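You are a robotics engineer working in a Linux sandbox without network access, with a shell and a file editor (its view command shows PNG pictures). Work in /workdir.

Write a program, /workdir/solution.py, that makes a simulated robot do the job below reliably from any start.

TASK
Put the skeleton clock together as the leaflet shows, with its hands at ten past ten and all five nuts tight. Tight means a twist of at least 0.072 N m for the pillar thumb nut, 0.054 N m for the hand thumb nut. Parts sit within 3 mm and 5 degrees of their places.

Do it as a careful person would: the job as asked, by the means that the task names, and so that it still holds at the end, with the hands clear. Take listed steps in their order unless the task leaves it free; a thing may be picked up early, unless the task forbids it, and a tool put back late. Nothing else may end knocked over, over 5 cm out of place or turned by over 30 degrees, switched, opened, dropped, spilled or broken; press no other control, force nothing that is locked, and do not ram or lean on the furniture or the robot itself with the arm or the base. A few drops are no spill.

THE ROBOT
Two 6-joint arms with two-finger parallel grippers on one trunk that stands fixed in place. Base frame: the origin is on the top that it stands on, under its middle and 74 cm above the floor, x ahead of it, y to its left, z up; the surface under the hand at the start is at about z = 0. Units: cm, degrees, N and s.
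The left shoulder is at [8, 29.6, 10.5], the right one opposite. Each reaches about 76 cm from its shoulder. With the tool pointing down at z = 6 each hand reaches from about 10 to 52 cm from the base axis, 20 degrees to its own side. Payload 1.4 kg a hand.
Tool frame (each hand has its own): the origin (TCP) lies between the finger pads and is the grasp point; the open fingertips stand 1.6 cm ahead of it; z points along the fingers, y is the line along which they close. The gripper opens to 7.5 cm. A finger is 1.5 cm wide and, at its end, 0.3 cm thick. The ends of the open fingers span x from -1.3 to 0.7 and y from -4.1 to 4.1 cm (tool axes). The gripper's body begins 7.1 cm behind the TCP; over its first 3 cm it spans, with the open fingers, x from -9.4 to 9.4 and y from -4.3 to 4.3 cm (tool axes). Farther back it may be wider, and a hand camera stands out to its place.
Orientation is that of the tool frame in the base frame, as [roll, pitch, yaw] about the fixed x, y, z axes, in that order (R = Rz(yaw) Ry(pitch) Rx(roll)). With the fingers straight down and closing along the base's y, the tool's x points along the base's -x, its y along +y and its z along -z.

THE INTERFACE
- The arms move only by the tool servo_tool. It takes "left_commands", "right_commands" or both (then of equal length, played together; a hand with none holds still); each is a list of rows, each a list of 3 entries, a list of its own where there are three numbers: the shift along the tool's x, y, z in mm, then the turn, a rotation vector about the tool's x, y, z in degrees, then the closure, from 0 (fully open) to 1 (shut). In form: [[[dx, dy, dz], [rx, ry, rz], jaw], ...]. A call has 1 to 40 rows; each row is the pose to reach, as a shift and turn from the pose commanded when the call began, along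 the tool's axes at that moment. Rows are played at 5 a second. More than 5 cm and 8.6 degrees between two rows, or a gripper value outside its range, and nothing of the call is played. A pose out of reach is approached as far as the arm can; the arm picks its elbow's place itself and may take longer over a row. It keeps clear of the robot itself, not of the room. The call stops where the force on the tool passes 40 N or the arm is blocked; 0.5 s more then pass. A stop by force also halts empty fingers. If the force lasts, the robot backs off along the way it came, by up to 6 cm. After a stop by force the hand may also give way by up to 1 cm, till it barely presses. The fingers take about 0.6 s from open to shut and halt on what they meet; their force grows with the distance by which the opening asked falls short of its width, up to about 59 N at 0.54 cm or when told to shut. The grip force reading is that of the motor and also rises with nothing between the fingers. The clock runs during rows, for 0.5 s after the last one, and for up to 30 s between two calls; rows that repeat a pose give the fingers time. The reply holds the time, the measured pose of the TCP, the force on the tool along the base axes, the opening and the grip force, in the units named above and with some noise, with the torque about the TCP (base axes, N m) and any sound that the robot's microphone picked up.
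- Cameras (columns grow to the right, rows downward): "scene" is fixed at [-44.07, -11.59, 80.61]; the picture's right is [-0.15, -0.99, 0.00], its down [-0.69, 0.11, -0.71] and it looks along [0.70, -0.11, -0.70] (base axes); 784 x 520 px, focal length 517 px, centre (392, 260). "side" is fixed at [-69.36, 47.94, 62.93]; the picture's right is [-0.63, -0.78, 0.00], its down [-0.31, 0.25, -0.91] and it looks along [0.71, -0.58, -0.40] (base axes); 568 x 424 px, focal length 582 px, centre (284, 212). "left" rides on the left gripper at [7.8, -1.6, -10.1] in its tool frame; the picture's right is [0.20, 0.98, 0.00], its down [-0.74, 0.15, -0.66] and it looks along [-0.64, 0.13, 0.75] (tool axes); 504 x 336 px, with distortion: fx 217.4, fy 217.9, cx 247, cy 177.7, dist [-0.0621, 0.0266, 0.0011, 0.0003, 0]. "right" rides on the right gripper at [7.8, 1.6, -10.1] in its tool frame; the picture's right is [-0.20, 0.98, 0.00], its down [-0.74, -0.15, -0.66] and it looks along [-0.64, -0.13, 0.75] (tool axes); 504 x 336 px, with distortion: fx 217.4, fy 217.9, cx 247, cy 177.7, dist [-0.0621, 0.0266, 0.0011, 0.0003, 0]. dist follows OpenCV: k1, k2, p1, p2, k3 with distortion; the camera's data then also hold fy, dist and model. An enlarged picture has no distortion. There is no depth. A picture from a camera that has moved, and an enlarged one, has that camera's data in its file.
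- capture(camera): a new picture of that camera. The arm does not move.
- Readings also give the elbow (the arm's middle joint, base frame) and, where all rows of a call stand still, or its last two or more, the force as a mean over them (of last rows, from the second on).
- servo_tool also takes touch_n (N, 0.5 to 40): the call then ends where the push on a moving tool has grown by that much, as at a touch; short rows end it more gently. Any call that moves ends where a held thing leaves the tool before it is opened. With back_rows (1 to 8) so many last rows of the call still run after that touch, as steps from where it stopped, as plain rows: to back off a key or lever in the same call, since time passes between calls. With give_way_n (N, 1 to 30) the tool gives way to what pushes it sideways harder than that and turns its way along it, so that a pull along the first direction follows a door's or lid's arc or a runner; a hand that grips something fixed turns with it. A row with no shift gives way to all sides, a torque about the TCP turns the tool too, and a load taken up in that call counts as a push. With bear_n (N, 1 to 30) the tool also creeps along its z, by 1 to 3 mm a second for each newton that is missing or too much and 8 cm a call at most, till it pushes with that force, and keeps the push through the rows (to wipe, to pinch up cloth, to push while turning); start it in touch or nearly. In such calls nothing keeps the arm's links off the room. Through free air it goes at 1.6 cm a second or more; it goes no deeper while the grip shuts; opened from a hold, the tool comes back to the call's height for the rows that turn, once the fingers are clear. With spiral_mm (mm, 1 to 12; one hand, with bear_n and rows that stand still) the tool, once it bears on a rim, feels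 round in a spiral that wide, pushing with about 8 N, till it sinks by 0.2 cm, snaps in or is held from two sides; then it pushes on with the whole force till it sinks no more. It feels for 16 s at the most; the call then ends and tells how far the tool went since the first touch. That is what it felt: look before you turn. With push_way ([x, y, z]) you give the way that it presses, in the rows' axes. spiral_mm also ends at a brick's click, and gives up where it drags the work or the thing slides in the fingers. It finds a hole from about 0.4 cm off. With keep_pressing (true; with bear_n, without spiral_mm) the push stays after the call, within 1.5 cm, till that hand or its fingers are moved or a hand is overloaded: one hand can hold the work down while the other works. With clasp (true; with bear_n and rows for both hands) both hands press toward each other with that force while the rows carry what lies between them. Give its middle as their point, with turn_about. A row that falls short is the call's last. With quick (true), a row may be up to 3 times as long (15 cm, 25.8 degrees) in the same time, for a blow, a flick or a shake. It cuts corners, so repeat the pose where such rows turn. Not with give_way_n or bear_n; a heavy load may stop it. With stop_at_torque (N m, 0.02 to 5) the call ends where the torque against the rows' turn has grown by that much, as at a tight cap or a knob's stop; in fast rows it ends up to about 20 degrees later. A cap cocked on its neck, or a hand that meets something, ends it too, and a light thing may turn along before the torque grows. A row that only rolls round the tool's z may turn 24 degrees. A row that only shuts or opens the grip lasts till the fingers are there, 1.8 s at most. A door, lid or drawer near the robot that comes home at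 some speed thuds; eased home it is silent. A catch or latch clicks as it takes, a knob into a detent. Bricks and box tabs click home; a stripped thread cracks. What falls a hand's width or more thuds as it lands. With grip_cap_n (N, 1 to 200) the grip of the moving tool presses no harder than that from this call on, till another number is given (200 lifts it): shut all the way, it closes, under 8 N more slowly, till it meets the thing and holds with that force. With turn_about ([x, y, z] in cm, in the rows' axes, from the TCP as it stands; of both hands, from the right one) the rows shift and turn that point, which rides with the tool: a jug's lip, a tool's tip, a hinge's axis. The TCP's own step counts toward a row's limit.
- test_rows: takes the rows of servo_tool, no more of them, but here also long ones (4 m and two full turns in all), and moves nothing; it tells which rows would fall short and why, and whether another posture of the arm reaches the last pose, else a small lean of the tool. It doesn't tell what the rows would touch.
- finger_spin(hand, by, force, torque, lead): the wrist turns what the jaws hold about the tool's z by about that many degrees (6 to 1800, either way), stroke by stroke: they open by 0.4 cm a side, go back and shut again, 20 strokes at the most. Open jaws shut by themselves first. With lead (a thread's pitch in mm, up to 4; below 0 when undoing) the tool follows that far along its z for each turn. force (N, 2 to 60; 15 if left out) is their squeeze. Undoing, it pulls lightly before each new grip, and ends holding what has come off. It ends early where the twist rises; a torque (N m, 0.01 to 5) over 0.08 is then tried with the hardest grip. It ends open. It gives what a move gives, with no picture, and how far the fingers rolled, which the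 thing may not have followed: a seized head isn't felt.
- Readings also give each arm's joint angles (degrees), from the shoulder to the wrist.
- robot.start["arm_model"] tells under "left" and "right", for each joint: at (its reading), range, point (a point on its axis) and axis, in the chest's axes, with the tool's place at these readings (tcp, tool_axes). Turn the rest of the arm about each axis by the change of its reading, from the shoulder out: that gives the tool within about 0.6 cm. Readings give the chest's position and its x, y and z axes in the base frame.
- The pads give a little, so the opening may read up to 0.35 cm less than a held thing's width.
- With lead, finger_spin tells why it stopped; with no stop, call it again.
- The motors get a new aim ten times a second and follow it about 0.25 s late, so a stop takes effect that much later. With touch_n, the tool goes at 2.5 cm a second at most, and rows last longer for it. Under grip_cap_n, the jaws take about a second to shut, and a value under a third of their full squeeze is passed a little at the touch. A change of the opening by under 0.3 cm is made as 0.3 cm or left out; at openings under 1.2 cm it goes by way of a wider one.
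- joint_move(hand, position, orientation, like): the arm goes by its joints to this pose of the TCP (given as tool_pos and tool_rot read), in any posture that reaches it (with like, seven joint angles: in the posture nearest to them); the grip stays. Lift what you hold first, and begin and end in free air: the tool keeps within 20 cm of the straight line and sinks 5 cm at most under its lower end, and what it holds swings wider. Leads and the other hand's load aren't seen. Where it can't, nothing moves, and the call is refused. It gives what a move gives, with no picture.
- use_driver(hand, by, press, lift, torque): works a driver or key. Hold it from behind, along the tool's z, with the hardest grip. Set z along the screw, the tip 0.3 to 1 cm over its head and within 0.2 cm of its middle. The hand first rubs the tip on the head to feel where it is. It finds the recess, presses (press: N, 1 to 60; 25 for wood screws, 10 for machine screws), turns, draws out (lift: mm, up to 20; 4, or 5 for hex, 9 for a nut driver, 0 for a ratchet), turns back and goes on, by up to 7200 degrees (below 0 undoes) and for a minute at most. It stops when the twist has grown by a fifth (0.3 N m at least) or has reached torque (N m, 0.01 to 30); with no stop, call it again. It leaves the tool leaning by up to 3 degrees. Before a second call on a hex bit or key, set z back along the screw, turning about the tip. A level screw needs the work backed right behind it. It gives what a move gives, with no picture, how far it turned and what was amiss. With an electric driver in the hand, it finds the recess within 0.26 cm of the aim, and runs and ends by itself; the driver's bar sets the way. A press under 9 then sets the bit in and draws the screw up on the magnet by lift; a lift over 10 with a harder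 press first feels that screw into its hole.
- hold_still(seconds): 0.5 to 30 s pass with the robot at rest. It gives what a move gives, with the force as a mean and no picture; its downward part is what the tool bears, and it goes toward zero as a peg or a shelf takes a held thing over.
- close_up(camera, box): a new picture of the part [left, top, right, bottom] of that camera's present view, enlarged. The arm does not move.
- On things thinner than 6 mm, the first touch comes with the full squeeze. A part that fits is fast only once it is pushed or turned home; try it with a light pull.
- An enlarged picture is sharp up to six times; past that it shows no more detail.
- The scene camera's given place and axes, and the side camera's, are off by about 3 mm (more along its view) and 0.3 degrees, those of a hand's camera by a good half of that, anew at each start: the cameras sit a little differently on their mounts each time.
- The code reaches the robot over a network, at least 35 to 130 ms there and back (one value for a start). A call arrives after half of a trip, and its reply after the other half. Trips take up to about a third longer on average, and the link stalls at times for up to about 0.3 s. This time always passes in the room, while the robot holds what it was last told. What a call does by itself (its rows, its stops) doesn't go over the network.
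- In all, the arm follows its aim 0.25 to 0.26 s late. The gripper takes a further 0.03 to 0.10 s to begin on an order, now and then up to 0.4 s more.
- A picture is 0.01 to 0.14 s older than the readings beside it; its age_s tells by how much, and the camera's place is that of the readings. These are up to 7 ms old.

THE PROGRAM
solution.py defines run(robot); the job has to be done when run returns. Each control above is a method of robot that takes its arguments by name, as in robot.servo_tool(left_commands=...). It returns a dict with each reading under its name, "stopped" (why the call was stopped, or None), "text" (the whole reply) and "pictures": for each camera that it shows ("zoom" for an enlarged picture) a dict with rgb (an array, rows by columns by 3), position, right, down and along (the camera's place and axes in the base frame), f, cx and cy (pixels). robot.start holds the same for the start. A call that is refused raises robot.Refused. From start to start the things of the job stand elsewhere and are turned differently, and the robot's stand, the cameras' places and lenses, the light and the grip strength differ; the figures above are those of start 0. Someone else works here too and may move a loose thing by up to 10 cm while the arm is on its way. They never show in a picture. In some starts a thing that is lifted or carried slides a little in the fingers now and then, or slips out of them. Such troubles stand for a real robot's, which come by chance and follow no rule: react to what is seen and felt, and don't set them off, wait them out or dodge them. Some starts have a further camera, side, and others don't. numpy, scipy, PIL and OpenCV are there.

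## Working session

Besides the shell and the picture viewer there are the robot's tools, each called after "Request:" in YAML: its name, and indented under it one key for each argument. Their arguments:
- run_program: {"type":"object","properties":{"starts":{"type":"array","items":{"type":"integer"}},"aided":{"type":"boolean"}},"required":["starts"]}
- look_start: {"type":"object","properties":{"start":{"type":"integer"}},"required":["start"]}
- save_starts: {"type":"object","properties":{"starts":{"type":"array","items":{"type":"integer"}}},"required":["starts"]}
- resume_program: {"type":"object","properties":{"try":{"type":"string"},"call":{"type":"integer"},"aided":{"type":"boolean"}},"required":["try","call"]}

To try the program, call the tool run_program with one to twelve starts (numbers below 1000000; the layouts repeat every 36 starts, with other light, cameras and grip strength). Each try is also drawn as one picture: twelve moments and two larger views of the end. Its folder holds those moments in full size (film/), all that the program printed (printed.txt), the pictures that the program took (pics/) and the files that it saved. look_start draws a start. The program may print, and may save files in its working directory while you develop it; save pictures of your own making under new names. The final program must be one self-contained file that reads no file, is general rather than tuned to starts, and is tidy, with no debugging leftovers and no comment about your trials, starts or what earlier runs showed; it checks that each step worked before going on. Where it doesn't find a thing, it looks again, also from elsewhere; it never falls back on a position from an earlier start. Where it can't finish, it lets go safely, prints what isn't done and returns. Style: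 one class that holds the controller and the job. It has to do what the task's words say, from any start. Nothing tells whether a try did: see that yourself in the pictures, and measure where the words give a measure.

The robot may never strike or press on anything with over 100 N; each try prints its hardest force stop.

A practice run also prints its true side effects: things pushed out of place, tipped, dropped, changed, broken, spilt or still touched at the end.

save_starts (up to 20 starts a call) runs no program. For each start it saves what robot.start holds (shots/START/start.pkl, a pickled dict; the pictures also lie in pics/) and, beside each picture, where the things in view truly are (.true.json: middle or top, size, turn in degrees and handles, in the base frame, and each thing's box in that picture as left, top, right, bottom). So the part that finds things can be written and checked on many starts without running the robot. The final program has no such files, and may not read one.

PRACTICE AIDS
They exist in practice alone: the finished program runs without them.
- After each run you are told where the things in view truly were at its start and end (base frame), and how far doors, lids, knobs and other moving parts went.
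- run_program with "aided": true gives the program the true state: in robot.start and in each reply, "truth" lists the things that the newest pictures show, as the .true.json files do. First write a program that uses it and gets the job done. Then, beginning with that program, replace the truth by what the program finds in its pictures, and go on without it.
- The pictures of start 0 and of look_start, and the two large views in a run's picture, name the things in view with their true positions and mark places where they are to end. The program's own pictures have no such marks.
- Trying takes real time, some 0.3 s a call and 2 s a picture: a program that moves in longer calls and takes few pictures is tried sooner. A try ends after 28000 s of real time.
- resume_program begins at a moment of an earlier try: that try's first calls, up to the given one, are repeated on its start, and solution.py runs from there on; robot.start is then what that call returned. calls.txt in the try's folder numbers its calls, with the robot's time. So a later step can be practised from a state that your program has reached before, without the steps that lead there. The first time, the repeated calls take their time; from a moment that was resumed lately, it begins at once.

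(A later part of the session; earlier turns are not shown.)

```bash
cd /workdir; cat src/10_geom.py src/20_vision.py
```

```text
import cv2
import numpy as np
from scipy.linalg import block_diag
from scipy.spatial import ConvexHull
from scipy.spatial.distance import cdist
from scipy.spatial.transform import Rotation

UP = np.array([0.0, 0.0, 1.0])


# ---------------------------------------------------------------- rigid motions (cm, radians)

def unit(v):
    v = np.asarray(v, float)
    return v / max(np.linalg.norm(v), 1e-12)


def spin(vector):
    return cv2.Rodrigues(np.asarray(vector, float))[0]


def turn_of(matrix):
    return Rotation.from_matrix(matrix[:3, :3]).as_rotvec()


def about(axis, angle):
    """The turn about a coordinate axis; an array of angles gives an array of turns."""
    i, j = (axis + 1) % 3, (axis + 2) % 3
    turn = np.zeros(np.shape(angle) + (3, 3))
    turn[..., axis, axis] = 1
    turn[..., i, i] = turn[..., j, j] = np.cos(angle)
    turn[..., j, i], turn[..., i, j] = np.sin(angle), -np.sin(angle)
    return turn


def rx(angle):
    return about(0, angle)


def ry(angle):
    return about(1, angle)


def rz(angle):
    return about(2, angle)


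def pose(place=(0, 0, 0), axes=np.eye(3)):
    t = np.zeros(np.broadcast_shapes(np.shape(place)[:-1], axes.shape[:-2]) + (4, 4))
    t[..., :3, :3], t[..., :3, 3], t[..., 3, 3] = axes, place, 1
    return t


def inverse(t):
    return np.linalg.inv(t)


def carry(t, points):
    moved = np.asarray(points, float) @ np.swapaxes(t[..., :3, :3], -1, -2)
    return moved + (t[..., None, :3, 3] if t.ndim > 2 and np.ndim(points) > 1 else t[..., :3, 3])


def shifted(t, by):
    return pose(t[..., :3, 3] + by, t[..., :3, :3])


def nudged(t, step):
    """The pose shifted by step[:3] and turned about its own origin by step[3:], in outer axes."""
    return pose(t[:3, 3] + step[:3], spin(step[3:]) @ t[:3, :3])


def gap(a, b):
    """The step that nudges pose a into pose b."""
    return np.concatenate([b[:3, 3] - a[:3, 3], turn_of(b[:3, :3] @ a[:3, :3].T)])


def swing(a, b):
    """The least turn that takes direction a to direction b."""
    axis = np.cross(a, b)
    return spin(unit(axis) * np.arctan2(np.linalg.norm(axis), np.dot(a, b)))


def wrap(a):
    return (a + np.pi) % (2 * np.pi) - np.pi


def heading(t):
    flat = swing(t[:3, 2], UP) @ t[:3, 0]
    return np.arctan2(flat[1], flat[0])


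def lean(t):
    return np.degrees(np.arccos(np.clip(t[2, 2], -1, 1)))


def lattice(x0, x1, y0, y1, step):
    return np.array([(x, y, 0.0) for x in np.arange(x0, x1, step) for y in np.arange(y0, y1, step)])


def skew(v):
    return np.array([[0, -v[2], v[1]], [v[2], 0, -v[0]], [-v[1], v[0], 0]])


def loose(across, height=None, tilt=0.0, turn=None):
    """A pose covariance from deviations in cm and degrees."""
    height, turn = across if height is None else height, tilt if turn is None else turn
    return np.diag(np.maximum([across, across, height, *np.radians([tilt, tilt, turn])], 1e-4) ** 2)


def passed_on(spread, pivot, at):
    """The covariance of pose `at`, given that of a frame `pivot` (in its own axes) to which it is tied."""
    link = np.kron(np.eye(2), pivot[:3, :3])
    link[:3, 3:] = -skew(at[:3, 3] - pivot[:3, 3]) @ pivot[:3, :3]
    return link @ spread @ link.T


# ---------------------------------------------------------------- pictures and edge models

class View:
    """An undistorted picture with its camera; `frame` has the columns right, down, along."""

    def __init__(self, picture, frame=None):
        self.rgb = picture["rgb"]
        self.f = picture["f"]
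        self.centre = np.array([picture["cx"], picture["cy"]]) - 0.5
        axes = np.array([picture["right"], picture["down"], picture["along"]], float).T
        self.told = pose(picture["position"], Rotation.from_matrix(axes).as_matrix())
        self.frame = self.told if frame is None else frame
        self.size = np.array(self.rgb.shape[1::-1])
        self.hidden = []
        self._tones, self._edges = {}, {}

    def project(self, points):
        local = carry(inverse(self.frame), points)
        depth = np.maximum(local[..., 2:], 0.1)
        return local[..., :2] / depth * self.f + self.centre

    def rays(self, pixels):
        flat = (np.asarray(pixels, float) - self.centre) / self.f
        return np.concatenate([flat, np.ones_like(flat[..., :1])], -1) @ self.frame[:3, :3].T

    def on_level(self, pixels, z=0.0):
        ray = self.rays(pixels)
        return self.frame[:3, 3] + ray * (z - self.frame[2, 3]) / np.minimum(ray[..., 2:], -1e-3)

    def scale(self, point):
        """Pixels to the cm at that point."""
        return self.f / max((point - self.frame[:3, 3]) @ self.frame[:3, 2], 1.0)

    def inside(self, pixels, border=3):
        return np.all((pixels > border) & (pixels < self.size - 1 - border), -1)

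    def tones(self, blur=0.8):
        """Log brightness with stressed colour differences, which the light's strength hardly changes."""
        if blur not in self._tones:
            logs = np.log(cv2.GaussianBlur(self.rgb.astype(np.float32), (0, 0), blur) + 12)
            mix = np.array([[0.33, 0.34, 0.33], [1.0, -1.0, 0.0], [0.35, 0.35, -0.7]], np.float32)
            self._tones[blur] = cv2.transform(logs, mix)
        return self._tones[blur]

    def edges(self, shrink):
        """How clearly each pixel of the shrunk picture lies near an edge, for eight directions."""
        if shrink not in self._edges:
            tones = cv2.resize(self.tones(), None, fx=1 / shrink, fy=1 / shrink, interpolation=cv2.INTER_AREA)
            gx, gy = cv2.Sobel(tones, -1, 1, 0) / 8, cv2.Sobel(tones, -1, 0, 1) / 8
            xx, yy, xy = (gx * gx).sum(2), (gy * gy).sum(2), (gx * gy).sum(2)
            matches = [((xx - yy) * np.cos(a) + 2 * xy * np.sin(a)) / (xx + yy + 0.03 ** 2) for a in np.arange(8) * np.pi / 4]
            self._edges[shrink] = [cv2.GaussianBlur(np.where(m > 0, m ** 3, 0.3 * m).astype(np.float32), (0, 0), 0.9) for m in matches]
        return self._edges[shrink]

    def busy(self):
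        """The pixels that lie on a clear edge."""
        tones = self.tones(1.0)
        power = np.sqrt((cv2.Sobel(tones, -1, 1, 0) ** 2 + cv2.Sobel(tones, -1, 0, 1) ** 2).sum(2)) / 8
        return power > 0.03 + 2 * cv2.blur(np.minimum(power, 0.02), (41, 41))

    def sample(self, pixels, blur=0.8):
        grid = pixels.reshape(len(pixels), -1, 2).astype(np.float32)
        values = cv2.remap(self.tones(blur), grid, None, cv2.INTER_LINEAR, borderMode=cv2.BORDER_REPLICATE)
        return values.reshape(pixels.shape[:-1] + (3,))


def block(corners, stuff, lines=()):
    """A convex body and those of its edges (start, end, sharpness) that show in pictures."""
    corners = np.array(corners, float)
    faces = np.unique(ConvexHull(corners).equations.round(5), axis=0)
    return corners, faces, stuff, [(np.array(a, float), np.array(b, float), w) for a, b, w in lines]


def slab(outline, bottom, top, stuff, edges="t"):
    lines = [((*a, z), (*b, z), 1.0 if letter in edges else 0.3)
             for letter, z in (("t", top), ("b", bottom)) if letter in edges.lower()
             for a, b in zip(outline, list(outline[1:]) + [outline[0]])]
    return block([(x, y, z) for x, y in outline for z in (bottom, top)], stuff, lines)


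def bar(x0, x1, y0, y1, bottom, top, stuff, edges="t"):
    return slab([(x0, y0), (x1, y0), (x1, y1), (x0, y1)], bottom, top, stuff, edges)


class Solid:
    """A rigid thing made of upright tubes and convex blocks.

    A tube is (x, y, bottom, top, radius, bore, stuff, edges); `edges` names those that show in
    pictures: t(op rim), b(ottom rim), s(ides), h(ole); capitals stand for toothed or rounded rims.
    """

    def __init__(self, tubes=(), blocks=()):
        self.tubes, self.blocks = list(tubes), list(blocks)
        self.round = np.array([t[:6] for t in self.tubes], float).reshape(-1, 6)
        ring = np.array([(np.cos(a), np.sin(a), 0) for a in np.arange(16) * np.pi / 8])
        self.pieces = [(np.vstack([ring * r + (x, y, lo), ring * r + (x, y, hi)]), stuff)
                       for x, y, lo, hi, r, _, stuff, _ in self.tubes] + [(b[0], b[2]) for b in self.blocks]
        self.corners = np.vstack([corners for corners, _ in self.pieces])
        self.middle = (self.corners.min(0) + self.corners.max(0)) / 2
        self.radius = np.linalg.norm(self.corners - self.middle, axis=1).max()
        self.turned = not self.blocks

    def stances(self, upright):
        """The ways in which the solid may stand upright, or else lean or lie on the table."""
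        spins = [0] if self.turned else np.arange(24) * np.pi / 12
        if upright:
            return list(rz(np.array(spins)))
        hull = ConvexHull(self.corners)
        a, b, c = np.moveaxis(self.corners[hull.simplices], 1, 0)
        areas, normals = np.linalg.norm(np.cross(b - a, c - a), axis=1), hull.equations[:, :3]
        if self.turned:
            normals = np.stack([np.hypot(*normals.T[:2]), 0 * areas, normals[:, 2]], 1)
        downs = [-UP]
        for normal in normals[np.argsort(-areas)]:
            if max(np.dot(downs, normal)) < 0.98 and areas[normals @ normal > 0.99].sum() > 0.07 * areas.sum():
                downs.append(normal)
        downs += [ry(-tilt) @ -UP for tilt in (0.27, 0.55) if self.turned]
        lying = [rx(np.pi) if down[2] > 0.999 else swing(down, -UP) for down in downs[1:]]
        return [rz(yaw) @ axes for axes in lying for yaw in np.arange(20) * np.pi / 10]

    def outline(self, eye, spacing):
        """Edge points, their directions and their sharpness, for an eye in the solid's own frame."""
        points, ways, sharp = [], [], []

        def line(a, b, weight=1.0):
            length = np.linalg.norm(b - a)
            n = int(round(length / spacing))
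            if n:
                points.append(a + np.outer((np.arange(n) + 0.5) / n, b - a))
                ways.append(np.tile((b - a) / length, (n, 1)))
                sharp.append(np.full(n, weight))

        def circle(x, y, z, r, weight=1.0):
            n = max(int(2 * np.pi * r / spacing), 6)
            c, s = np.cos(np.arange(n) * 2 * np.pi / n), np.sin(np.arange(n) * 2 * np.pi / n)
            points.append(np.stack([x + r * c, y + r * s, np.full(n, z)], 1))
            ways.append(np.stack([-s, c, np.zeros(n)], 1))
            sharp.append(np.full(n, weight))

        for x, y, lo, hi, r, bore, _, edges in self.tubes:
            for letter, z in (("t", hi), ("b", lo)):
                if letter in edges.lower():
                    circle(x, y, z, r, 1.0 if letter in edges else 0.3)
                if "h" in edges and (letter == "t" or eye[2] < lo or hi - lo < bore):
                    circle(x, y, z, bore)
            away = np.hypot(eye[0] - x, eye[1] - y)
            if "s" in edges and away > r:
                for side in (-1, 1):
                    a = np.arctan2(eye[1] - y, eye[0] - x) + side * np.arccos(r / away)
                    foot = np.array([x + r * np.cos(a), y + r * np.sin(a), lo])
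                    line(foot, foot + UP * (hi - lo))
        for _, _, _, lines in self.blocks:
            for a, b, weight in lines:
                line(a, b, weight)
        return np.vstack(points), np.vstack(ways), np.concatenate(sharp)

    def hides(self, points, eye, slack=0.012):
        """Which points lie behind or inside the solid, seen from the eye (all in its own frame)."""
        ray = eye - points
        rise = np.where(np.abs(ray[:, 2]) < 1e-9, 1e-9, ray[:, 2])[:, None]

        def between(lo, hi):
            a, b = (lo + slack - points[:, 2:]) / rise, (hi - slack - points[:, 2:]) / rise
            return np.maximum(np.minimum(a, b), 0), np.minimum(np.maximum(a, b), 1)

        x, y, lo, hi, r, bore = self.round.T
        first, last = between(lo, hi)
        dx, dy = points[:, :1] - x, points[:, 1:2] - y
        aa = (ray[:, :1] ** 2 + ray[:, 1:2] ** 2) + 1e-12
        ab, bb = dx * ray[:, :1] + dy * ray[:, 1:2], dx * dx + dy * dy

        def off(t):
            return (aa * t + 2 * ab) * t + bb

        hit = ((first < last) & (off(np.clip(-ab / aa, first, last)) < (r - slack) ** 2)
               & (np.maximum(off(first), off(last)) >= np.maximum(bore + slack, 0) ** 2)).any(1)
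        for _, faces, _, _ in self.blocks:
            speed = ray @ faces[:, :3].T
            t = -(points @ faces[:, :3].T + faces[:, 3] + slack) / np.where(np.abs(speed) < 1e-9, 1e-9, speed)
            hit |= np.where(speed < -1e-9, t, 0).max(1) < np.where(speed >= -1e-9, t, 1).min(1)
        return hit

    def distance(self, points):
        """How far each point (in the solid's own frame) lies outside it."""
        x, y, lo, hi, r, bore = self.round.T
        out = np.hypot(points[:, :1] - x, points[:, 1:2] - y)
        out = np.maximum(out - r, np.where(bore > 2, bore - out, -1))
        over = np.maximum(lo - points[:, 2:], points[:, 2:] - hi)
        near = (np.hypot(np.maximum(out, 0), np.maximum(over, 0)) + np.minimum(np.maximum(out, over), 0))
        near = near.min(1, initial=99.0)
        for _, faces, _, _ in self.blocks:
            near = np.minimum(near, (points @ faces[:, :3].T + faces[:, 3]).max(1))
        return near


def passing(eye, points, centres):
    """How near the line of sight to each point passes each centre."""
    rays, off = points - eye, centres - eye
    lengths = np.linalg.norm(rays, axis=1)[:, None]
    along = rays @ off.T / lengths
    return np.sqrt(np.maximum((off ** 2).sum(1) - along ** 2, 0) + (along - np.clip(along, 0, lengths)) ** 2)


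def unhidden(eye, points, bodies, slack=0.012):
    """Which points the eye sees past these bodies (shape, pose); a negative slack makes the bodies bigger."""
    seen = np.ones(len(points), bool)
    for body, at in bodies:
        near = seen & (passing(eye, points, carry(at, body.middle)[None])[:, 0] < body.radius - slack)
        if near.any():
            back = inverse(at)
            seen[near] = ~body.hides(carry(back, points[near]), carry(back, eye), slack)
    return seen


class Balls:
    """A rough body made of spheres, in the base frame."""

    def __init__(self, centres, radii):
        self.centres, self.radii = centres, radii
        self.middle = centres.mean(0)
        self.radius = (np.linalg.norm(centres - self.middle, axis=1) + radii).max()

    def hides(self, points, eye, slack=0.0):
        return (passing(eye, points, self.centres) < self.radii - slack).any(1)

    def distance(self, points):
        return (cdist(points, self.centres) - self.radii).min(1)


def visible_edges(view, solid, at, most=500):
    """Edge points of the solid at pose `at` that the view can see: points, pixels, normals, sharpness."""
    eye = carry(inverse(at), view.frame[:3, 3])
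    spacing = max(3.0 / view.scale(carry(at, solid.middle)), solid.radius / 80)
    points, ways, sharp = solid.outline(eye, spacing)
    world = carry(at, points)
    keep = np.flatnonzero(view.inside(view.project(world)) & ((world - view.frame[:3, 3]) @ view.frame[:3, 2] > 2))
    if len(keep) > 2 * most:
        keep = keep[np.linspace(0, len(keep) - 1, 2 * most).astype(int)]
    keep = keep[~solid.hides(points[keep], eye)]
    keep = keep[unhidden(view.frame[:3, 3], world[keep], view.hidden)]
    pixels = view.project(world[keep])
    way = view.project(world[keep] + 0.01 * ways[keep] @ at[:3, :3].T) - pixels
    way /= np.maximum(np.linalg.norm(way, axis=1), 1e-9)[:, None]
    return points[keep], pixels, way[:, ::-1] * [1, -1], sharp[keep]


def edge_peaks(view, pixels, normals, reach, blur=0.8):
    """Where along each normal the picture has edges of the same direction, and how clear they are."""
    steps = np.arange(-reach - 2, reach + 3)
    across = np.array([-1.5, 0, 1.5]) * max(blur, 1)
    along = normals[:, ::-1] * [1, -1]
    grid = (pixels[:, None, None] + steps[:, None, None] * normals[:, None, None]
            + across[:, None] * along[:, None, None])
    tones = view.sample(grid, blur)
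    middle = tones.mean(2)
    rise = np.linalg.norm(middle[:, 2:] - middle[:, :-2], axis=2) / 2
    askew = np.linalg.norm(tones[:, 1:-1, 2] - tones[:, 1:-1, 0], axis=2) / (2 * across[2])
    a, b, c = rise[:, :-2], rise[:, 1:-1], rise[:, 2:]
    place = steps[2:-2] + np.clip(0.5 * (a - c) / np.minimum(a - 2 * b + c, -1e-9), -0.5, 0.5)
    power = np.maximum(b - 1.5 * askew[:, 1:-1], 0) * max(blur, 1)
    clear = np.where((b > a) & (b >= c), power ** 2 / (power ** 2 + 0.03 ** 2), 0)
    return place, clear


def fit(views, solid, start, spread, reach=0.3, mean=None):
    """Fit the solid's edges to the views.

    `spread` is the 6 x 6 covariance of the pose round `mean`; `reach` (cm) is how far off the edges
    of `start` may lie. Returns the pose, its covariance and the share of edges that were found.
    """
    mean = start if mean is None else mean
    prior = np.linalg.inv(spread)
    at, known, found = start, prior, 0.0
    finest = min(0.7 / v.scale(carry(start, solid.middle)) for v in views)
    stages = [reach / 2]
    while stages[-1] > 1.3 * finest:
        stages.append(max(stages[-1] / 2.2, finest))
    for width in stages + stages[-1:]:
        lines = []
        for view in views:
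            points, pixels, normals, sharp = visible_edges(view, solid, at)
            if len(points) > 5:
                scale = view.scale(carry(at, solid.middle))
                sigma = np.maximum(width * scale, np.where(sharp < 1, max(0.05 * scale, 0.7), 0.7))
                blur = 0.8 if width * scale < 5 else 1.6
                place, clear = edge_peaks(view, pixels, normals, int(2.5 * sigma.max()) + 1, blur)
                lines.append((view, points, pixels, normals, sharp, sigma, place, clear))
        if not lines:
            return start, spread, 0.0
        for _ in range(4):
            known, pull, hits, total = prior.copy(), prior @ gap(at, mean), 0.0, 0.0
            for view, points, pixels, normals, sharp, sigma, place, clear in lines:
                world = carry(at, points)
                now = view.project(world)
                miss = place - ((now - pixels) * normals).sum(1)[:, None]
                likely = clear * np.exp(-0.5 * (miss / sigma[:, None]) ** 2)
                weight = likely.sum(1)
                error = (likely * miss).sum(1) / (weight + 1e-9)
                depth = (world - view.frame[:3, 3]) @ view.frame[:3, 2]
                slope = np.column_stack([normals * view.f, -((now - view.centre) * normals).sum(1)])
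                slope = slope / depth[:, None] @ view.frame[:3, :3].T
                slope = np.hstack([slope, np.cross(world - at[:3, 3], slope)])
                trust = sharp * weight / (weight + 0.25) / sigma ** 2 / 4
                known += slope.T @ (slope * trust[:, None])
                pull += slope.T @ (trust * error)
                hits += (sharp * (clear * np.exp(-0.5 * (miss / (1.6 * sigma[:, None])) ** 2)).max(1)).sum()
                total += sharp.sum()
            at, found = nudged(at, np.linalg.solve(known, pull)), hits / total
    return at, np.linalg.inv(known), found


def support(view, solid, at):
    """The share of the solid's edges that the picture shows, in the direction in which it shows fewest."""
    _, pixels, normals, sharp = visible_edges(view, solid, at)
    if len(pixels) < 8:
        return 0.0
    sigma = np.maximum(np.where(sharp < 1, 0.08, 0.04) * view.scale(carry(at, solid.middle)), 1.1)
    place, clear = edge_peaks(view, pixels, normals, int(2.5 * sigma.max()))
    hits = (clear * np.exp(-0.5 * (place / sigma[:, None]) ** 2)).max(1)
    shown, due = ((normals.T * weights) @ normals for weights in (sharp * hits, sharp))
    return np.linalg.eigvals(np.linalg.solve(due + np.eye(2), shown)).real.min()


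def exposed(view, solid, at):
    """The share of the solid that lies in the picture and isn't hidden by something else."""
    points = carry(at, solid.corners)
    return np.mean(view.inside(view.project(points)) & unhidden(view.frame[:3, 3], points, view.hidden))


def slide(view, solid, guesses, reach, keep=3, grain=0.12):
    """Slide each guess across the picture by up to `reach` cm; the best (score, pose), best first."""
    middle = carry(guesses[0], solid.middle)
    shrink = max(1.0, round(2 * grain * view.scale(middle)) / 2)
    span = int(reach * view.scale(middle) / shrink) + 1
    maps = [np.pad(m, span + 2) for m in view.edges(shrink)]
    found = []
    for guess in guesses:
        _, pixels, normals, sharp = visible_edges(view, solid, guess, most=200)
        if len(pixels) < 8:
            continue
        cells = np.round((pixels + 0.5) / shrink - 0.5).astype(int) + 2
        kinds = np.round(np.arctan2(normals[:, 1], normals[:, 0]) / (np.pi / 8)).astype(int) % 8
        score = np.zeros((2 * span + 1, 2 * span + 1), np.float32)
        for (u, v), kind in zip(cells, kinds):
            score += maps[kind][v:v + 2 * span + 1, u:u + 2 * span + 1]
        score /= len(cells)
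        rows, columns = np.nonzero(score >= cv2.dilate(score, np.ones((5, 5))))
        centre = carry(guess, solid.middle)
        for i in np.argsort(-score[rows, columns])[:keep]:
            pixel = view.project(centre) + (np.array([columns[i], rows[i]]) - span) * shrink
            moved = view.frame[:3, 3] + view.rays(pixel) * ((centre - view.frame[:3, 3]) @ view.frame[:3, 2])
            found.append((float(score[rows[i], columns[i]]), shifted(guess, moved - centre)))
    return sorted(found, key=lambda f: -f[0])[:keep]


def cover(view, bodies, shrink, grow=0.0):
    """Which pixels of the shrunk picture these bodies (shape, pose) fill, each grown by that many cm."""
    mask = np.zeros(np.ceil(view.size[::-1] / shrink).astype(int), np.uint8)
    for body, at in bodies:
        if isinstance(body, Balls):
            shapes = [(centre[None], radius) for centre, radius in zip(body.centres, body.radii)]
        else:
            shapes = [(carry(at, corners), 0.0) for corners, _ in body.pieces]
        for points, radius in shapes:
            depth = (points - view.frame[:3, 3]) @ view.frame[:3, 2]
            if depth.min() > radius + 1:
                hull = cv2.convexHull(np.clip(view.project(points) / shrink, -9000, 9000).round().astype(np.int32))
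                cv2.fillConvexPoly(mask, hull, 1)
                cv2.polylines(mask, [np.vstack([hull, hull[:1]])], False, 1, int(2 * (radius + grow) * view.f / depth.mean() / shrink) + 1)
    return mask > 0


def hunt(views, face, places, yaws, keep):
    """Likely poses, well apart, of a big thing that isn't green and has this flat four-cornered face."""
    def on_face(u, v):
        return [np.array([(1 - a) * (1 - b), a * (1 - b), a * b, (1 - a) * b]) @ face for a, b in zip(u, v)]

    def frame(margin):
        du, dv = margin / np.linalg.norm(face[1] - face[0]), margin / np.linalg.norm(face[3] - face[0])
        run, ends = np.tile(np.linspace(0.1, 0.9, 6), 2), np.repeat([0.0, 1.0], 6)
        return on_face(run, ends + dv * (2 * ends - 1)) + on_face(ends + du * (2 * ends - 1), run)

    points = np.array(frame(-1.5) + on_face([0.3, 0.7, 0.7, 0.3], [0.3, 0.3, 0.7, 0.7]) + frame(3.0))
    signs = np.repeat([1.0, -1.0], [28, 24])
    scores = np.zeros((len(yaws), len(places)))
    for view in views:
        redness = view.tones(1.5)[..., 1]
        foreign = np.clip((redness - np.percentile(redness, 20) - 0.17) / 0.05, -1, 1) * ~cover(view, view.hidden, 1, 1.0)
        for score, yaw in zip(scores, yaws):
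            pixels = view.project(places[:, None] + points @ rz(yaw).T).astype(np.float32)
            score += cv2.remap(foreign.astype(np.float32), pixels, None, cv2.INTER_NEAREST) @ signs
    best, found = scores.max(0), []
    for _ in range(keep):
        i = best.argmax()
        found.append(pose(places[i], rz(yaws[scores[:, i].argmax()])))
        best[np.linalg.norm(places - places[i], axis=1) < 7] = -np.inf
    return found
```

```bash
cd /workdir; cat src/30_shapes.py src/40_arm.py
```

```text
# ---------------------------------------------------------------- the kit and its surroundings

def tube(bottom, top, radius, stuff, edges, bore=0.0, at=(0.0, 0.0)):
    return (*at, bottom, top, radius, bore, stuff, edges)


def mirrored(half):
    return list(half) + [(-x, y) for x, y in reversed(half)]


def wheel(level, radius, inner, stuff, height, pinion):
    """A spoked wheel with a pinion on a steel tube that ends in a hub."""
    return Solid([tube(0, level, 0.49, "steel", "bs"), tube(pinion, pinion + 0.55, 0.66, "steel", "TB"),
                  tube(level, level + 0.18, radius, stuff, "TBh", inner),
                  tube(level - 0.05, height, 0.6, "steel", "tsh", 0.24)])


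def clock_hand(collar, bore, neck, spade, tip):
    """A collar with a blade along y; neck, spade and tip are (half width, y) of the blade."""
    return Solid([tube(0, 0.8, collar, "black", "tbsh", bore)],
                 [slab(mirrored([(0.19, collar - 0.05), neck]), 0, 0.08, "black"),
                  slab(mirrored([neck, spade, tip]), 0, 0.08, "black")])


def thumb_nut(radius, height, stuff):
    return Solid([tube(0.07, height - 0.08, radius - 0.015, stuff, "TBs"), tube(0, height, radius - 0.08, stuff, "th", 0.28)])


PILLARS = [(-6.2, -4.2), (6.2, -4.2), (5.0, 4.2), (-5.0, 4.2)]
PINS = {"barrel": (-3.23, -0.79), "copper": (2.72, 1.31), "anchor": (-1.70, 3.33), "escape": (0.90, 3.33)}
DIAL_PINS = [(-4.4, -1.4), (4.4, -1.4), (0.0, 4.3)]
MINUTE_PIN = (1.96, -1.4)
WASHER, PILLAR_TOP, PIN_TOP, STUD_TOP, ARBOR_TOP = 2.6, 7.1, 5.2, 8.3, 12.7

BOARD = Solid(
    [tube(2.45, PILLAR_TOP, 0.42, "brass", "tbs", at=p) for p in PILLARS]
    + [tube(PILLAR_TOP, STUD_TOP - 0.05, 0.21, "steel", "Tbs", at=p) for p in PILLARS]
    + [tube(2.45, WASHER, 0.51, "steel", "t", at=p) for p in [(0, 0), *PINS.values()]]
    + [tube(WASHER, PIN_TOP - 0.05, 0.2, "steel", "Tbs", at=p) for p in PINS.values()]
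    + [tube(WASHER, ARBOR_TOP, 0.2, "steel", "Tbs")],
    [slab(mirrored([(6.97, -7.42), (8.92, -5.47), (8.92, 5.47), (6.97, 7.42)]), 0.4, 2.1, "wood", "TB"),
     slab(mirrored([(7.2, -5.2), (7.2, -2.0), (5.8, 5.4)]), 2.1, 2.45, "brass"),
     bar(-1.71, 1.71, -6.8, -5.77, 2.1, 2.15, "brass")])

BARREL = Solid([tube(0, 0.33, 2.77, "brass", "TB"), tube(0.33, 1.72, 2.29, "brass", "Tbs"),
                tube(1.72, 2.8, 0.6, "brass", "tbsh", 0.24)])
LARGE_WHEEL = wheel(2.12, 2.46, 1.97, "brass", 3.5, 0.0)
COPPER_WHEEL = wheel(2.62, 2.16, 1.67, "copper", 3.8, 2.0)
ESCAPE_WHEEL = wheel(3.12, 1.47, 1.07, "steel", 4.3, 2.5)
ANCHOR = Solid(
    [tube(0, 3.05, 0.49, "steel", "bs"), tube(3.05, 4.3, 0.6, "steel", "tsh", 0.24)],
    [slab([(x, side * y) for x, y in outline], 3.11, 3.35, "blue", "tb") for side in (1, -1) for outline in
     ([(0.25, 0.6), (1.09, 1.64), (1.3, 1.31), (0.45, 0.27)], [(1.09, 1.64), (1.5, 1.64), (1.65, 1.25), (1.3, 1.31)])])
PLATE = Solid(
    [tube(0.3, 1.22, 0.69, "brass", "tbsh", 0.27), tube(0.3, 1.22, 0.44, "brass", "tbs", at=MINUTE_PIN),
     tube(1.22, 2.26, 0.2, "steel", "Ts", at=MINUTE_PIN)]
    + [tube(0.3, 1.17, 0.2, "steel", "Tbs", at=p) for p in DIAL_PINS]
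    + [tube(0.29, 0.3, 0.3, "hole", "t", at=p) for p in PILLARS],
    [bar(-6.9, 6.9, -4.9, -3.5, 0.05, 0.29, "brass", "tB"), bar(-5.7, 5.7, 3.5, 4.9, 0.05, 0.29, "brass", "tB"),
     bar(-0.8, 0.8, -3.5, 3.5, 0.05, 0.29, "brass", "tB")]
    + [bar(side * x0, side * x1, y0, y1, 0.05, 0.29, "brass", "tB") for side in (1, -1)
       for x0, x1, y0, y1 in ((5.0, 5.7, -3.5, 3.5), (0.8, 5.0, -2.0, -0.8))])
CANNON = Solid([tube(0, 0.4, 0.73, "steel", "TB"), tube(0.4, 2.7, 0.43, "steel", "tbsh", 0.25)])
MINUTE_WHEEL = Solid([tube(0, 0.2, 1.79, "brass", "TBh", 1.265), tube(0, 1.3, 0.67, "steel", "Tsh", 0.24)])
HOUR_WHEEL = Solid([tube(0, 0.2, 1.86, "brass", "TBh", 1.36), tube(0, 1.4, 0.84, "brass", "tbs"),
                    tube(1.4, 2.2, 0.64, "brass", "Tsh", 0.45)])
DIAL = Solid([tube(1.7, 2.48, 5.78, "brass", "Tbs", 3.4), tube(2.48, 2.5, 5.68, "paper", "th", 3.46)]
             + [tube(0, 1.7, 0.52, "brass", "bs", at=p) for p in DIAL_PINS],
             [block(bar(4, 5, 0, 1, 2, 2.4, "brass")[0], "brass",
                    [(rz(a) @ (5.25, y, 2.5), rz(a) @ (5.6, y, 2.5), 1.0) for a in np.arange(12) * np.pi / 6 for y in (-0.04, 0.04)])])
HOUR_HAND = clock_hand(0.94, 0.67, (0.14, 2.59), (0.43, 2.91), (0.06, 3.89))
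MINUTE_HAND = clock_hand(0.69, 0.24, (0.12, 3.72), (0.25, 4.0), (0.03, 5.41))
PILLAR_NUT = thumb_nut(0.8, 0.9, "brass")
HAND_NUT = thumb_nut(0.65, 1.0, "steel")

BOARD_FACE = np.array([(-8.5, -7, 2.1), (8.5, -7, 2.1), (8.5, 7, 2.1), (-8.5, 7, 2.1)])
PEG_FACE = np.array([(-11.5, -10.8, 1), (11.5, -10.8, 1), (11.5, 10.8, 1), (-11.5, 10.8, 1)])
LEAFLET_FACE = np.array([(-21.2, -9.65, 0.25), (21.2, -9.65, 0.25), (21.2, 5.5, 26.2), (-21.2, 5.5, 26.2)])
LEAFLET = Solid([], [block([*LEAFLET_FACE, *(LEAFLET_FACE + (0, 0.3, -0.2))], "paper",
                           [(LEAFLET_FACE[i - 1], LEAFLET_FACE[i], 1.0) for i in range(4)]),
                     block([(x, y, z) for x in (-20, 20) for y, z in ((-9, 0), (10, 0), (5.6, 25))], "paper")])
PEG_BOARD = Solid([tube(1.0, 1.8, 0.15, "steel", "Ts", at=(7.6 * i, 7.2 * j)) for i in (-1, 0, 1) for j in (-1, 0, 1)],
                  [bar(-11.5, 11.5, -10.8, 10.8, 0, 1.0, "wood", "tB")])
REST_OF_BENCH = Solid([], [bar(-150, -72, -42, 12, 0, 8, "other"), bar(-150, -80, -10, 12, 0, 27, "other")])
ARM_BASE = Solid([tube(0, 14, 5.3, "robot", "")], [bar(-4, 4, -10.2, 10.2, 0, 0.6, "robot", "")])
CAMERA_POST = Balls(np.array([(0, 0, 1.0), (-11, 0, 66), *np.linspace((0, 0, 3), (-16, 0, 54), 20),
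                              *np.linspace((-16, 0, 57), (-16, 0, 70), 5)]), np.array([6.5, 6] + [2.8] * 25))


class Thing:
    """A shape and the belief about where it is."""

    def __init__(self, name, solid):
        self.name, self.solid = name, solid
        self.at, self.spread = None, None


class Part(Thing):
    """A part of the kit.

    `seat` is its place on the backboard, and `gates` are the heights above that at which it meets a
    pin or pipe. `hold` is the width where it is gripped and the lowest height for the fingertips.
    `bearing` is the turn about its pin that it needs, if any; `twist` is what makes a nut tight.
    """

    def __init__(self, name, solid, place, level, tops, hold, bearing=None, twist=None):
        super().__init__(name, solid)
        self.seat = pose((*place, level), rz(np.radians(bearing or 0.0)))
        self.gates, (self.width, self.low) = [top - level for top in tops], hold
        self.keyed, self.twist = bearing is not None, twist
        self.seated = False
        self.points = solid.outline(np.array([30.0, 0, 30]), 1.0)[0]


def kit():
    """The parts in the leaflet's order."""
    plate, bush = PILLAR_TOP + 0.3, PILLAR_TOP + 1.22
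    return [
        Part("barrel", BARREL, PINS["barrel"], WASHER, [PIN_TOP], (1.2, 1.8)),
        Part("large wheel", LARGE_WHEEL, (0, 0), WASHER, [ARBOR_TOP], (1.2, 2.35)),
        Part("copper wheel", COPPER_WHEEL, PINS["copper"], WASHER, [PIN_TOP], (1.2, 2.85)),
        Part("anchor", ANCHOR, PINS["anchor"], WASHER, [PIN_TOP], (1.2, 3.35), bearing=0),
        Part("escape wheel", ESCAPE_WHEEL, PINS["escape"], WASHER, [PIN_TOP], (1.2, 3.35)),
        Part("front plate", PLATE, (0, 0), PILLAR_TOP, [ARBOR_TOP, STUD_TOP], (1.4, 0.3), bearing=0),
        *[Part(f"pillar nut {i + 1}", PILLAR_NUT, place, plate, [STUD_TOP], (1.6, 0.05), twist=0.072)
          for i, place in enumerate(PILLARS)],
        Part("minute wheel", MINUTE_WHEEL, MINUTE_PIN, bush, [PILLAR_TOP + 2.4], (1.2, 0.25)),
        Part("cannon pinion", CANNON, (0, 0), bush, [ARBOR_TOP], (0.86, 1.5)),
        Part("hour wheel", HOUR_WHEEL, (0, 0), bush + 0.5, [ARBOR_TOP, bush + 2.7], (1.7, 0.4)),
        Part("dial", DIAL, (0, 0), plate, [PILLAR_TOP + 1.3], (2.4, 1.4), bearing=0),
        Part("hour hand", HOUR_HAND, (0, 0), bush + 1.9, [ARBOR_TOP, bush + 2.7], (1.9, 0.05), bearing=55),
        Part("minute hand", MINUTE_HAND, (0, 0), bush + 2.7, [ARBOR_TOP], (1.4, 0.05), bearing=-60),
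        Part("hand nut", HAND_NUT, (0, 0), bush + 3.5, [ARBOR_TOP], (1.3, 0.05), twist=0.054),
    ]


# ---------------------------------------------------------------- the arms

FLIP = np.diag([-1.0, 1.0, -1.0])
UPPER_ARM, FOREARM, WRIST, REACH = 26.4, np.array([24.5, 0, 6.0]), 7.4, np.array([-4.4, 0, -16.625])
LOWEST, HIGHEST = np.radians([[-145, -86, -74, -170, -86, -116], [145, 116, 83, -3.5, 86, 116]])
TIP = 1.55


def fingers(width):
    """Both fingers at that opening, in the tool's frame."""
    blocks = []
    for side in (1, -1):
        tip, knee, root = [[(x, side * (width / 2 + y), z) for x, y in ((0.66, inner), (0.66, outer), (far, outer), (far, inner))]
                           for z, inner, outer, far in ((1.46, 0, 0.26, -0.54), (-1.18, 0.08, 0.73, -2.85), (-5.6, 0.38, 2.57, -6.86))]
        blocks.append(block(tip + knee, "robot", [(tip[1], knee[1], 1), (tip[3], knee[3], 1), (tip[0], tip[3], 1), (tip[0], tip[1], 1)]))
        blocks.append(block(knee + root, "robot", [(knee[1], root[1], 1), (knee[3], np.add(knee[3], root[3]) / 2, 1)]))
    return Solid([], blocks)


def gripper_balls(width, camera):
    """Spheres (x, y, z, radius) that fill the gripper, in the tool's frame."""
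    balls = [(-4.4, 0, -12, 3.2), (-4.4, 0, -16.5, 3.2), (8.5, camera[1], -11.5, 2.0),
             (5, camera[1], -12.5, 1.3), (1.5, camera[1], -12.5, 1.3)]
    for x in (-8.3, -5.7, -3.1, -0.6):
        balls += [(x, y, -8.5, 1.6) for y in (-3, 0, 3)] + [(x, side * (width / 2 + 1.2), -6.6, 1.5) for side in (1, -1)]
    for z in (1.45, 1.0, 0.5, 0.0, -0.6, -1.2, -1.9, -2.7, -3.6, -4.7):
        r = np.interp(-z, [-1.45, 1.2, 5.6], [0.15, 0.37, 1.25])
        far = np.interp(-z, [-1.6, 3.8, 5.6], [-0.6, -5.5, -9.5]) + r
        balls += [(x, side * (width / 2 + r), z, r) for side in (1, -1) for x in (0.66 - r, (0.66 - r + far) / 2, far)]
    return np.array(balls)


def pinch(low, pitch, yaw, side=0.0):
    """Tool poses that take hold of an upright axis, with the lowest corner of the fingertips at that height."""
    across = 0.06 + 0.3 * np.clip(pitch / 0.5, -1, 1)
    height = low + np.abs((np.where(pitch > 0, 0.66, -0.54) - across) * np.sin(pitch))
    tips = pose(np.multiply.outer(height, UP), rz(yaw) @ ry(-pitch) @ FLIP)
    return tips @ pose(np.stack(np.broadcast_arrays(-across, side, -TIP), -1))


class Arm:
    """One arm's geometry and state. Joint angles are true ones, unless they are called read or aimed."""

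    def __init__(self, name, start):
        self.name = name
        self.base = np.array(start["arm_model"][name]["point"][0]) * [1, 1, 0] + np.array(start["chest position"]) * UP
        self.offset, self.shift, self.stand = np.zeros(6), np.zeros(6), np.eye(4)
        self.mount = inverse(told_pose(start, name)) @ View(start["pictures"][name]).told
        self.band = np.radians([[0.25, 0.9, 0.7, 0.7, 0.6, 0.65], [0.25, 1.15, 1.3, 0.6, 0.6, 0.65]])
        self.read = self.aim = self.mark = self.solve(told_pose(start, name))
        self.way = np.ones(6)
        self.width = self.opening = min(start[name + "_width"], 7.5)
        self.held = self.grasp = self.goal = self.landing = None

    @property
    def joints(self):
        return self.read + self.offset

    @property
    def tool(self):
        return self.place(self.joints)

    def camera(self, joints):
        return self.place(joints) @ nudged(self.mount, self.shift)

    def sway(self, joints, at):
        """How a pose that is tied to the camera moves with each joint, the camera's mount and the arm's stand."""
        seen = inverse(self.camera(joints)) @ at
        cameras = [*self.camera(joints + 1e-4 * np.eye(6)),
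                   *(self.place(joints) @ nudged(self.mount, self.shift + step) for step in 1e-4 * np.eye(6)),
                   *(nudged(np.eye(4), step) @ self.camera(joints) for step in 1e-4 * np.eye(6))]
        return np.array([gap(at, camera @ seen) for camera in cameras]).T / 1e-4

    def links(self, joints):
        """Shoulder, elbow, end of the forearm, the wrist's frame before its roll, and the tool's pose."""
        yaw, (upper, fore, wrist) = self.stand[:3, :3] @ rz(joints[..., 0]), np.moveaxis(np.cumsum(joints[..., 1:4], -1), -1, 0)
        shoulder = carry(self.stand, self.base) + 2 * yaw[..., 0]
        elbow = shoulder + UPPER_ARM * (yaw @ ry(upper))[..., 2]
        end = elbow + yaw @ ry(fore) @ FOREARM
        axes = yaw @ ry(wrist)
        hand = pose(end - WRIST * axes[..., 2], axes @ rx(joints[..., 4]))
        axes = hand[..., :3, :3] @ rz(joints[..., 5])
        return shoulder, elbow, end, hand, pose(hand[..., :3, 3] + axes @ REACH, axes @ FLIP)

    def place(self, joints):
        return self.links(joints)[-1]

    def solve(self, tool):
        """The joint angles for tool poses; NaN where they are out of reach."""
        tool = inverse(self.stand) @ tool
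        axes = tool[..., :3, :3] @ FLIP
        x, y, z = np.moveaxis(tool[..., :3, 3] - axes @ REACH - self.base, -1, 0)
        yaw = np.arctan2(y, x)
        m = rz(-yaw) @ axes
        pitch = np.arctan2(m[..., 0, 2], m[..., 2, 2])
        out, up, fore = np.hypot(x, y) - 2 + WRIST * np.sin(pitch), z + WRIST * np.cos(pitch), np.linalg.norm(FOREARM)
        bend = (out ** 2 + up ** 2 - UPPER_ARM ** 2 - fore ** 2) / (2 * UPPER_ARM * fore)
        bend = np.arccos(np.where(np.abs(bend) <= 1, bend, np.nan))
        upper = np.arctan2(out, up) - np.arctan2(fore * np.sin(bend), UPPER_ARM + fore * np.cos(bend))
        elbow = bend - np.arctan2(FOREARM[0], FOREARM[2])
        return np.stack([yaw, upper, elbow, pitch - upper - elbow, -np.arcsin(np.clip(m[..., 1, 2], -1, 1)),
                         np.arctan2(m[..., 1, 0], m[..., 1, 1])], -1)

    def slack(self, joints):
        """How far (degrees) the nearest joint is from its end; negative beyond it."""
        read = joints - self.offset
        room = np.minimum(read - LOWEST, HIGHEST - read).min(-1)
        return np.degrees(np.nan_to_num(room, nan=-1.0))

    def balls(self, joints, width):
        """Centres and radii of spheres that fill the arm; the gripper's come first."""
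        shoulder, elbow, end, hand, tool = self.links(joints)
        grip = gripper_balls(width, self.mount[:3, 3])
        wrist = carry(hand, [(0, 0, 0), (5.3, 0, 0), (2.5, 4, 6), (2.5, -4, 6)])
        limbs = np.stack([a + (b - a) * share for a, b in ((end, elbow), (elbow, shoulder))
                          for share in np.arange(5) / 5], -2)
        return (np.concatenate([carry(tool, grip[:, :3]), wrist, limbs], -2),
                np.concatenate([grip[:, 3], [3.5, 3.7, 4, 4], [4.5] * 5, [6, 5.5, 4.5, 4.5, 4.5]]))


def told_pose(reply, name):
    return pose(reply[name + "_tool_pos"], Rotation.from_euler("xyz", reply[name + "_tool_rot"], degrees=True).as_matrix())
```

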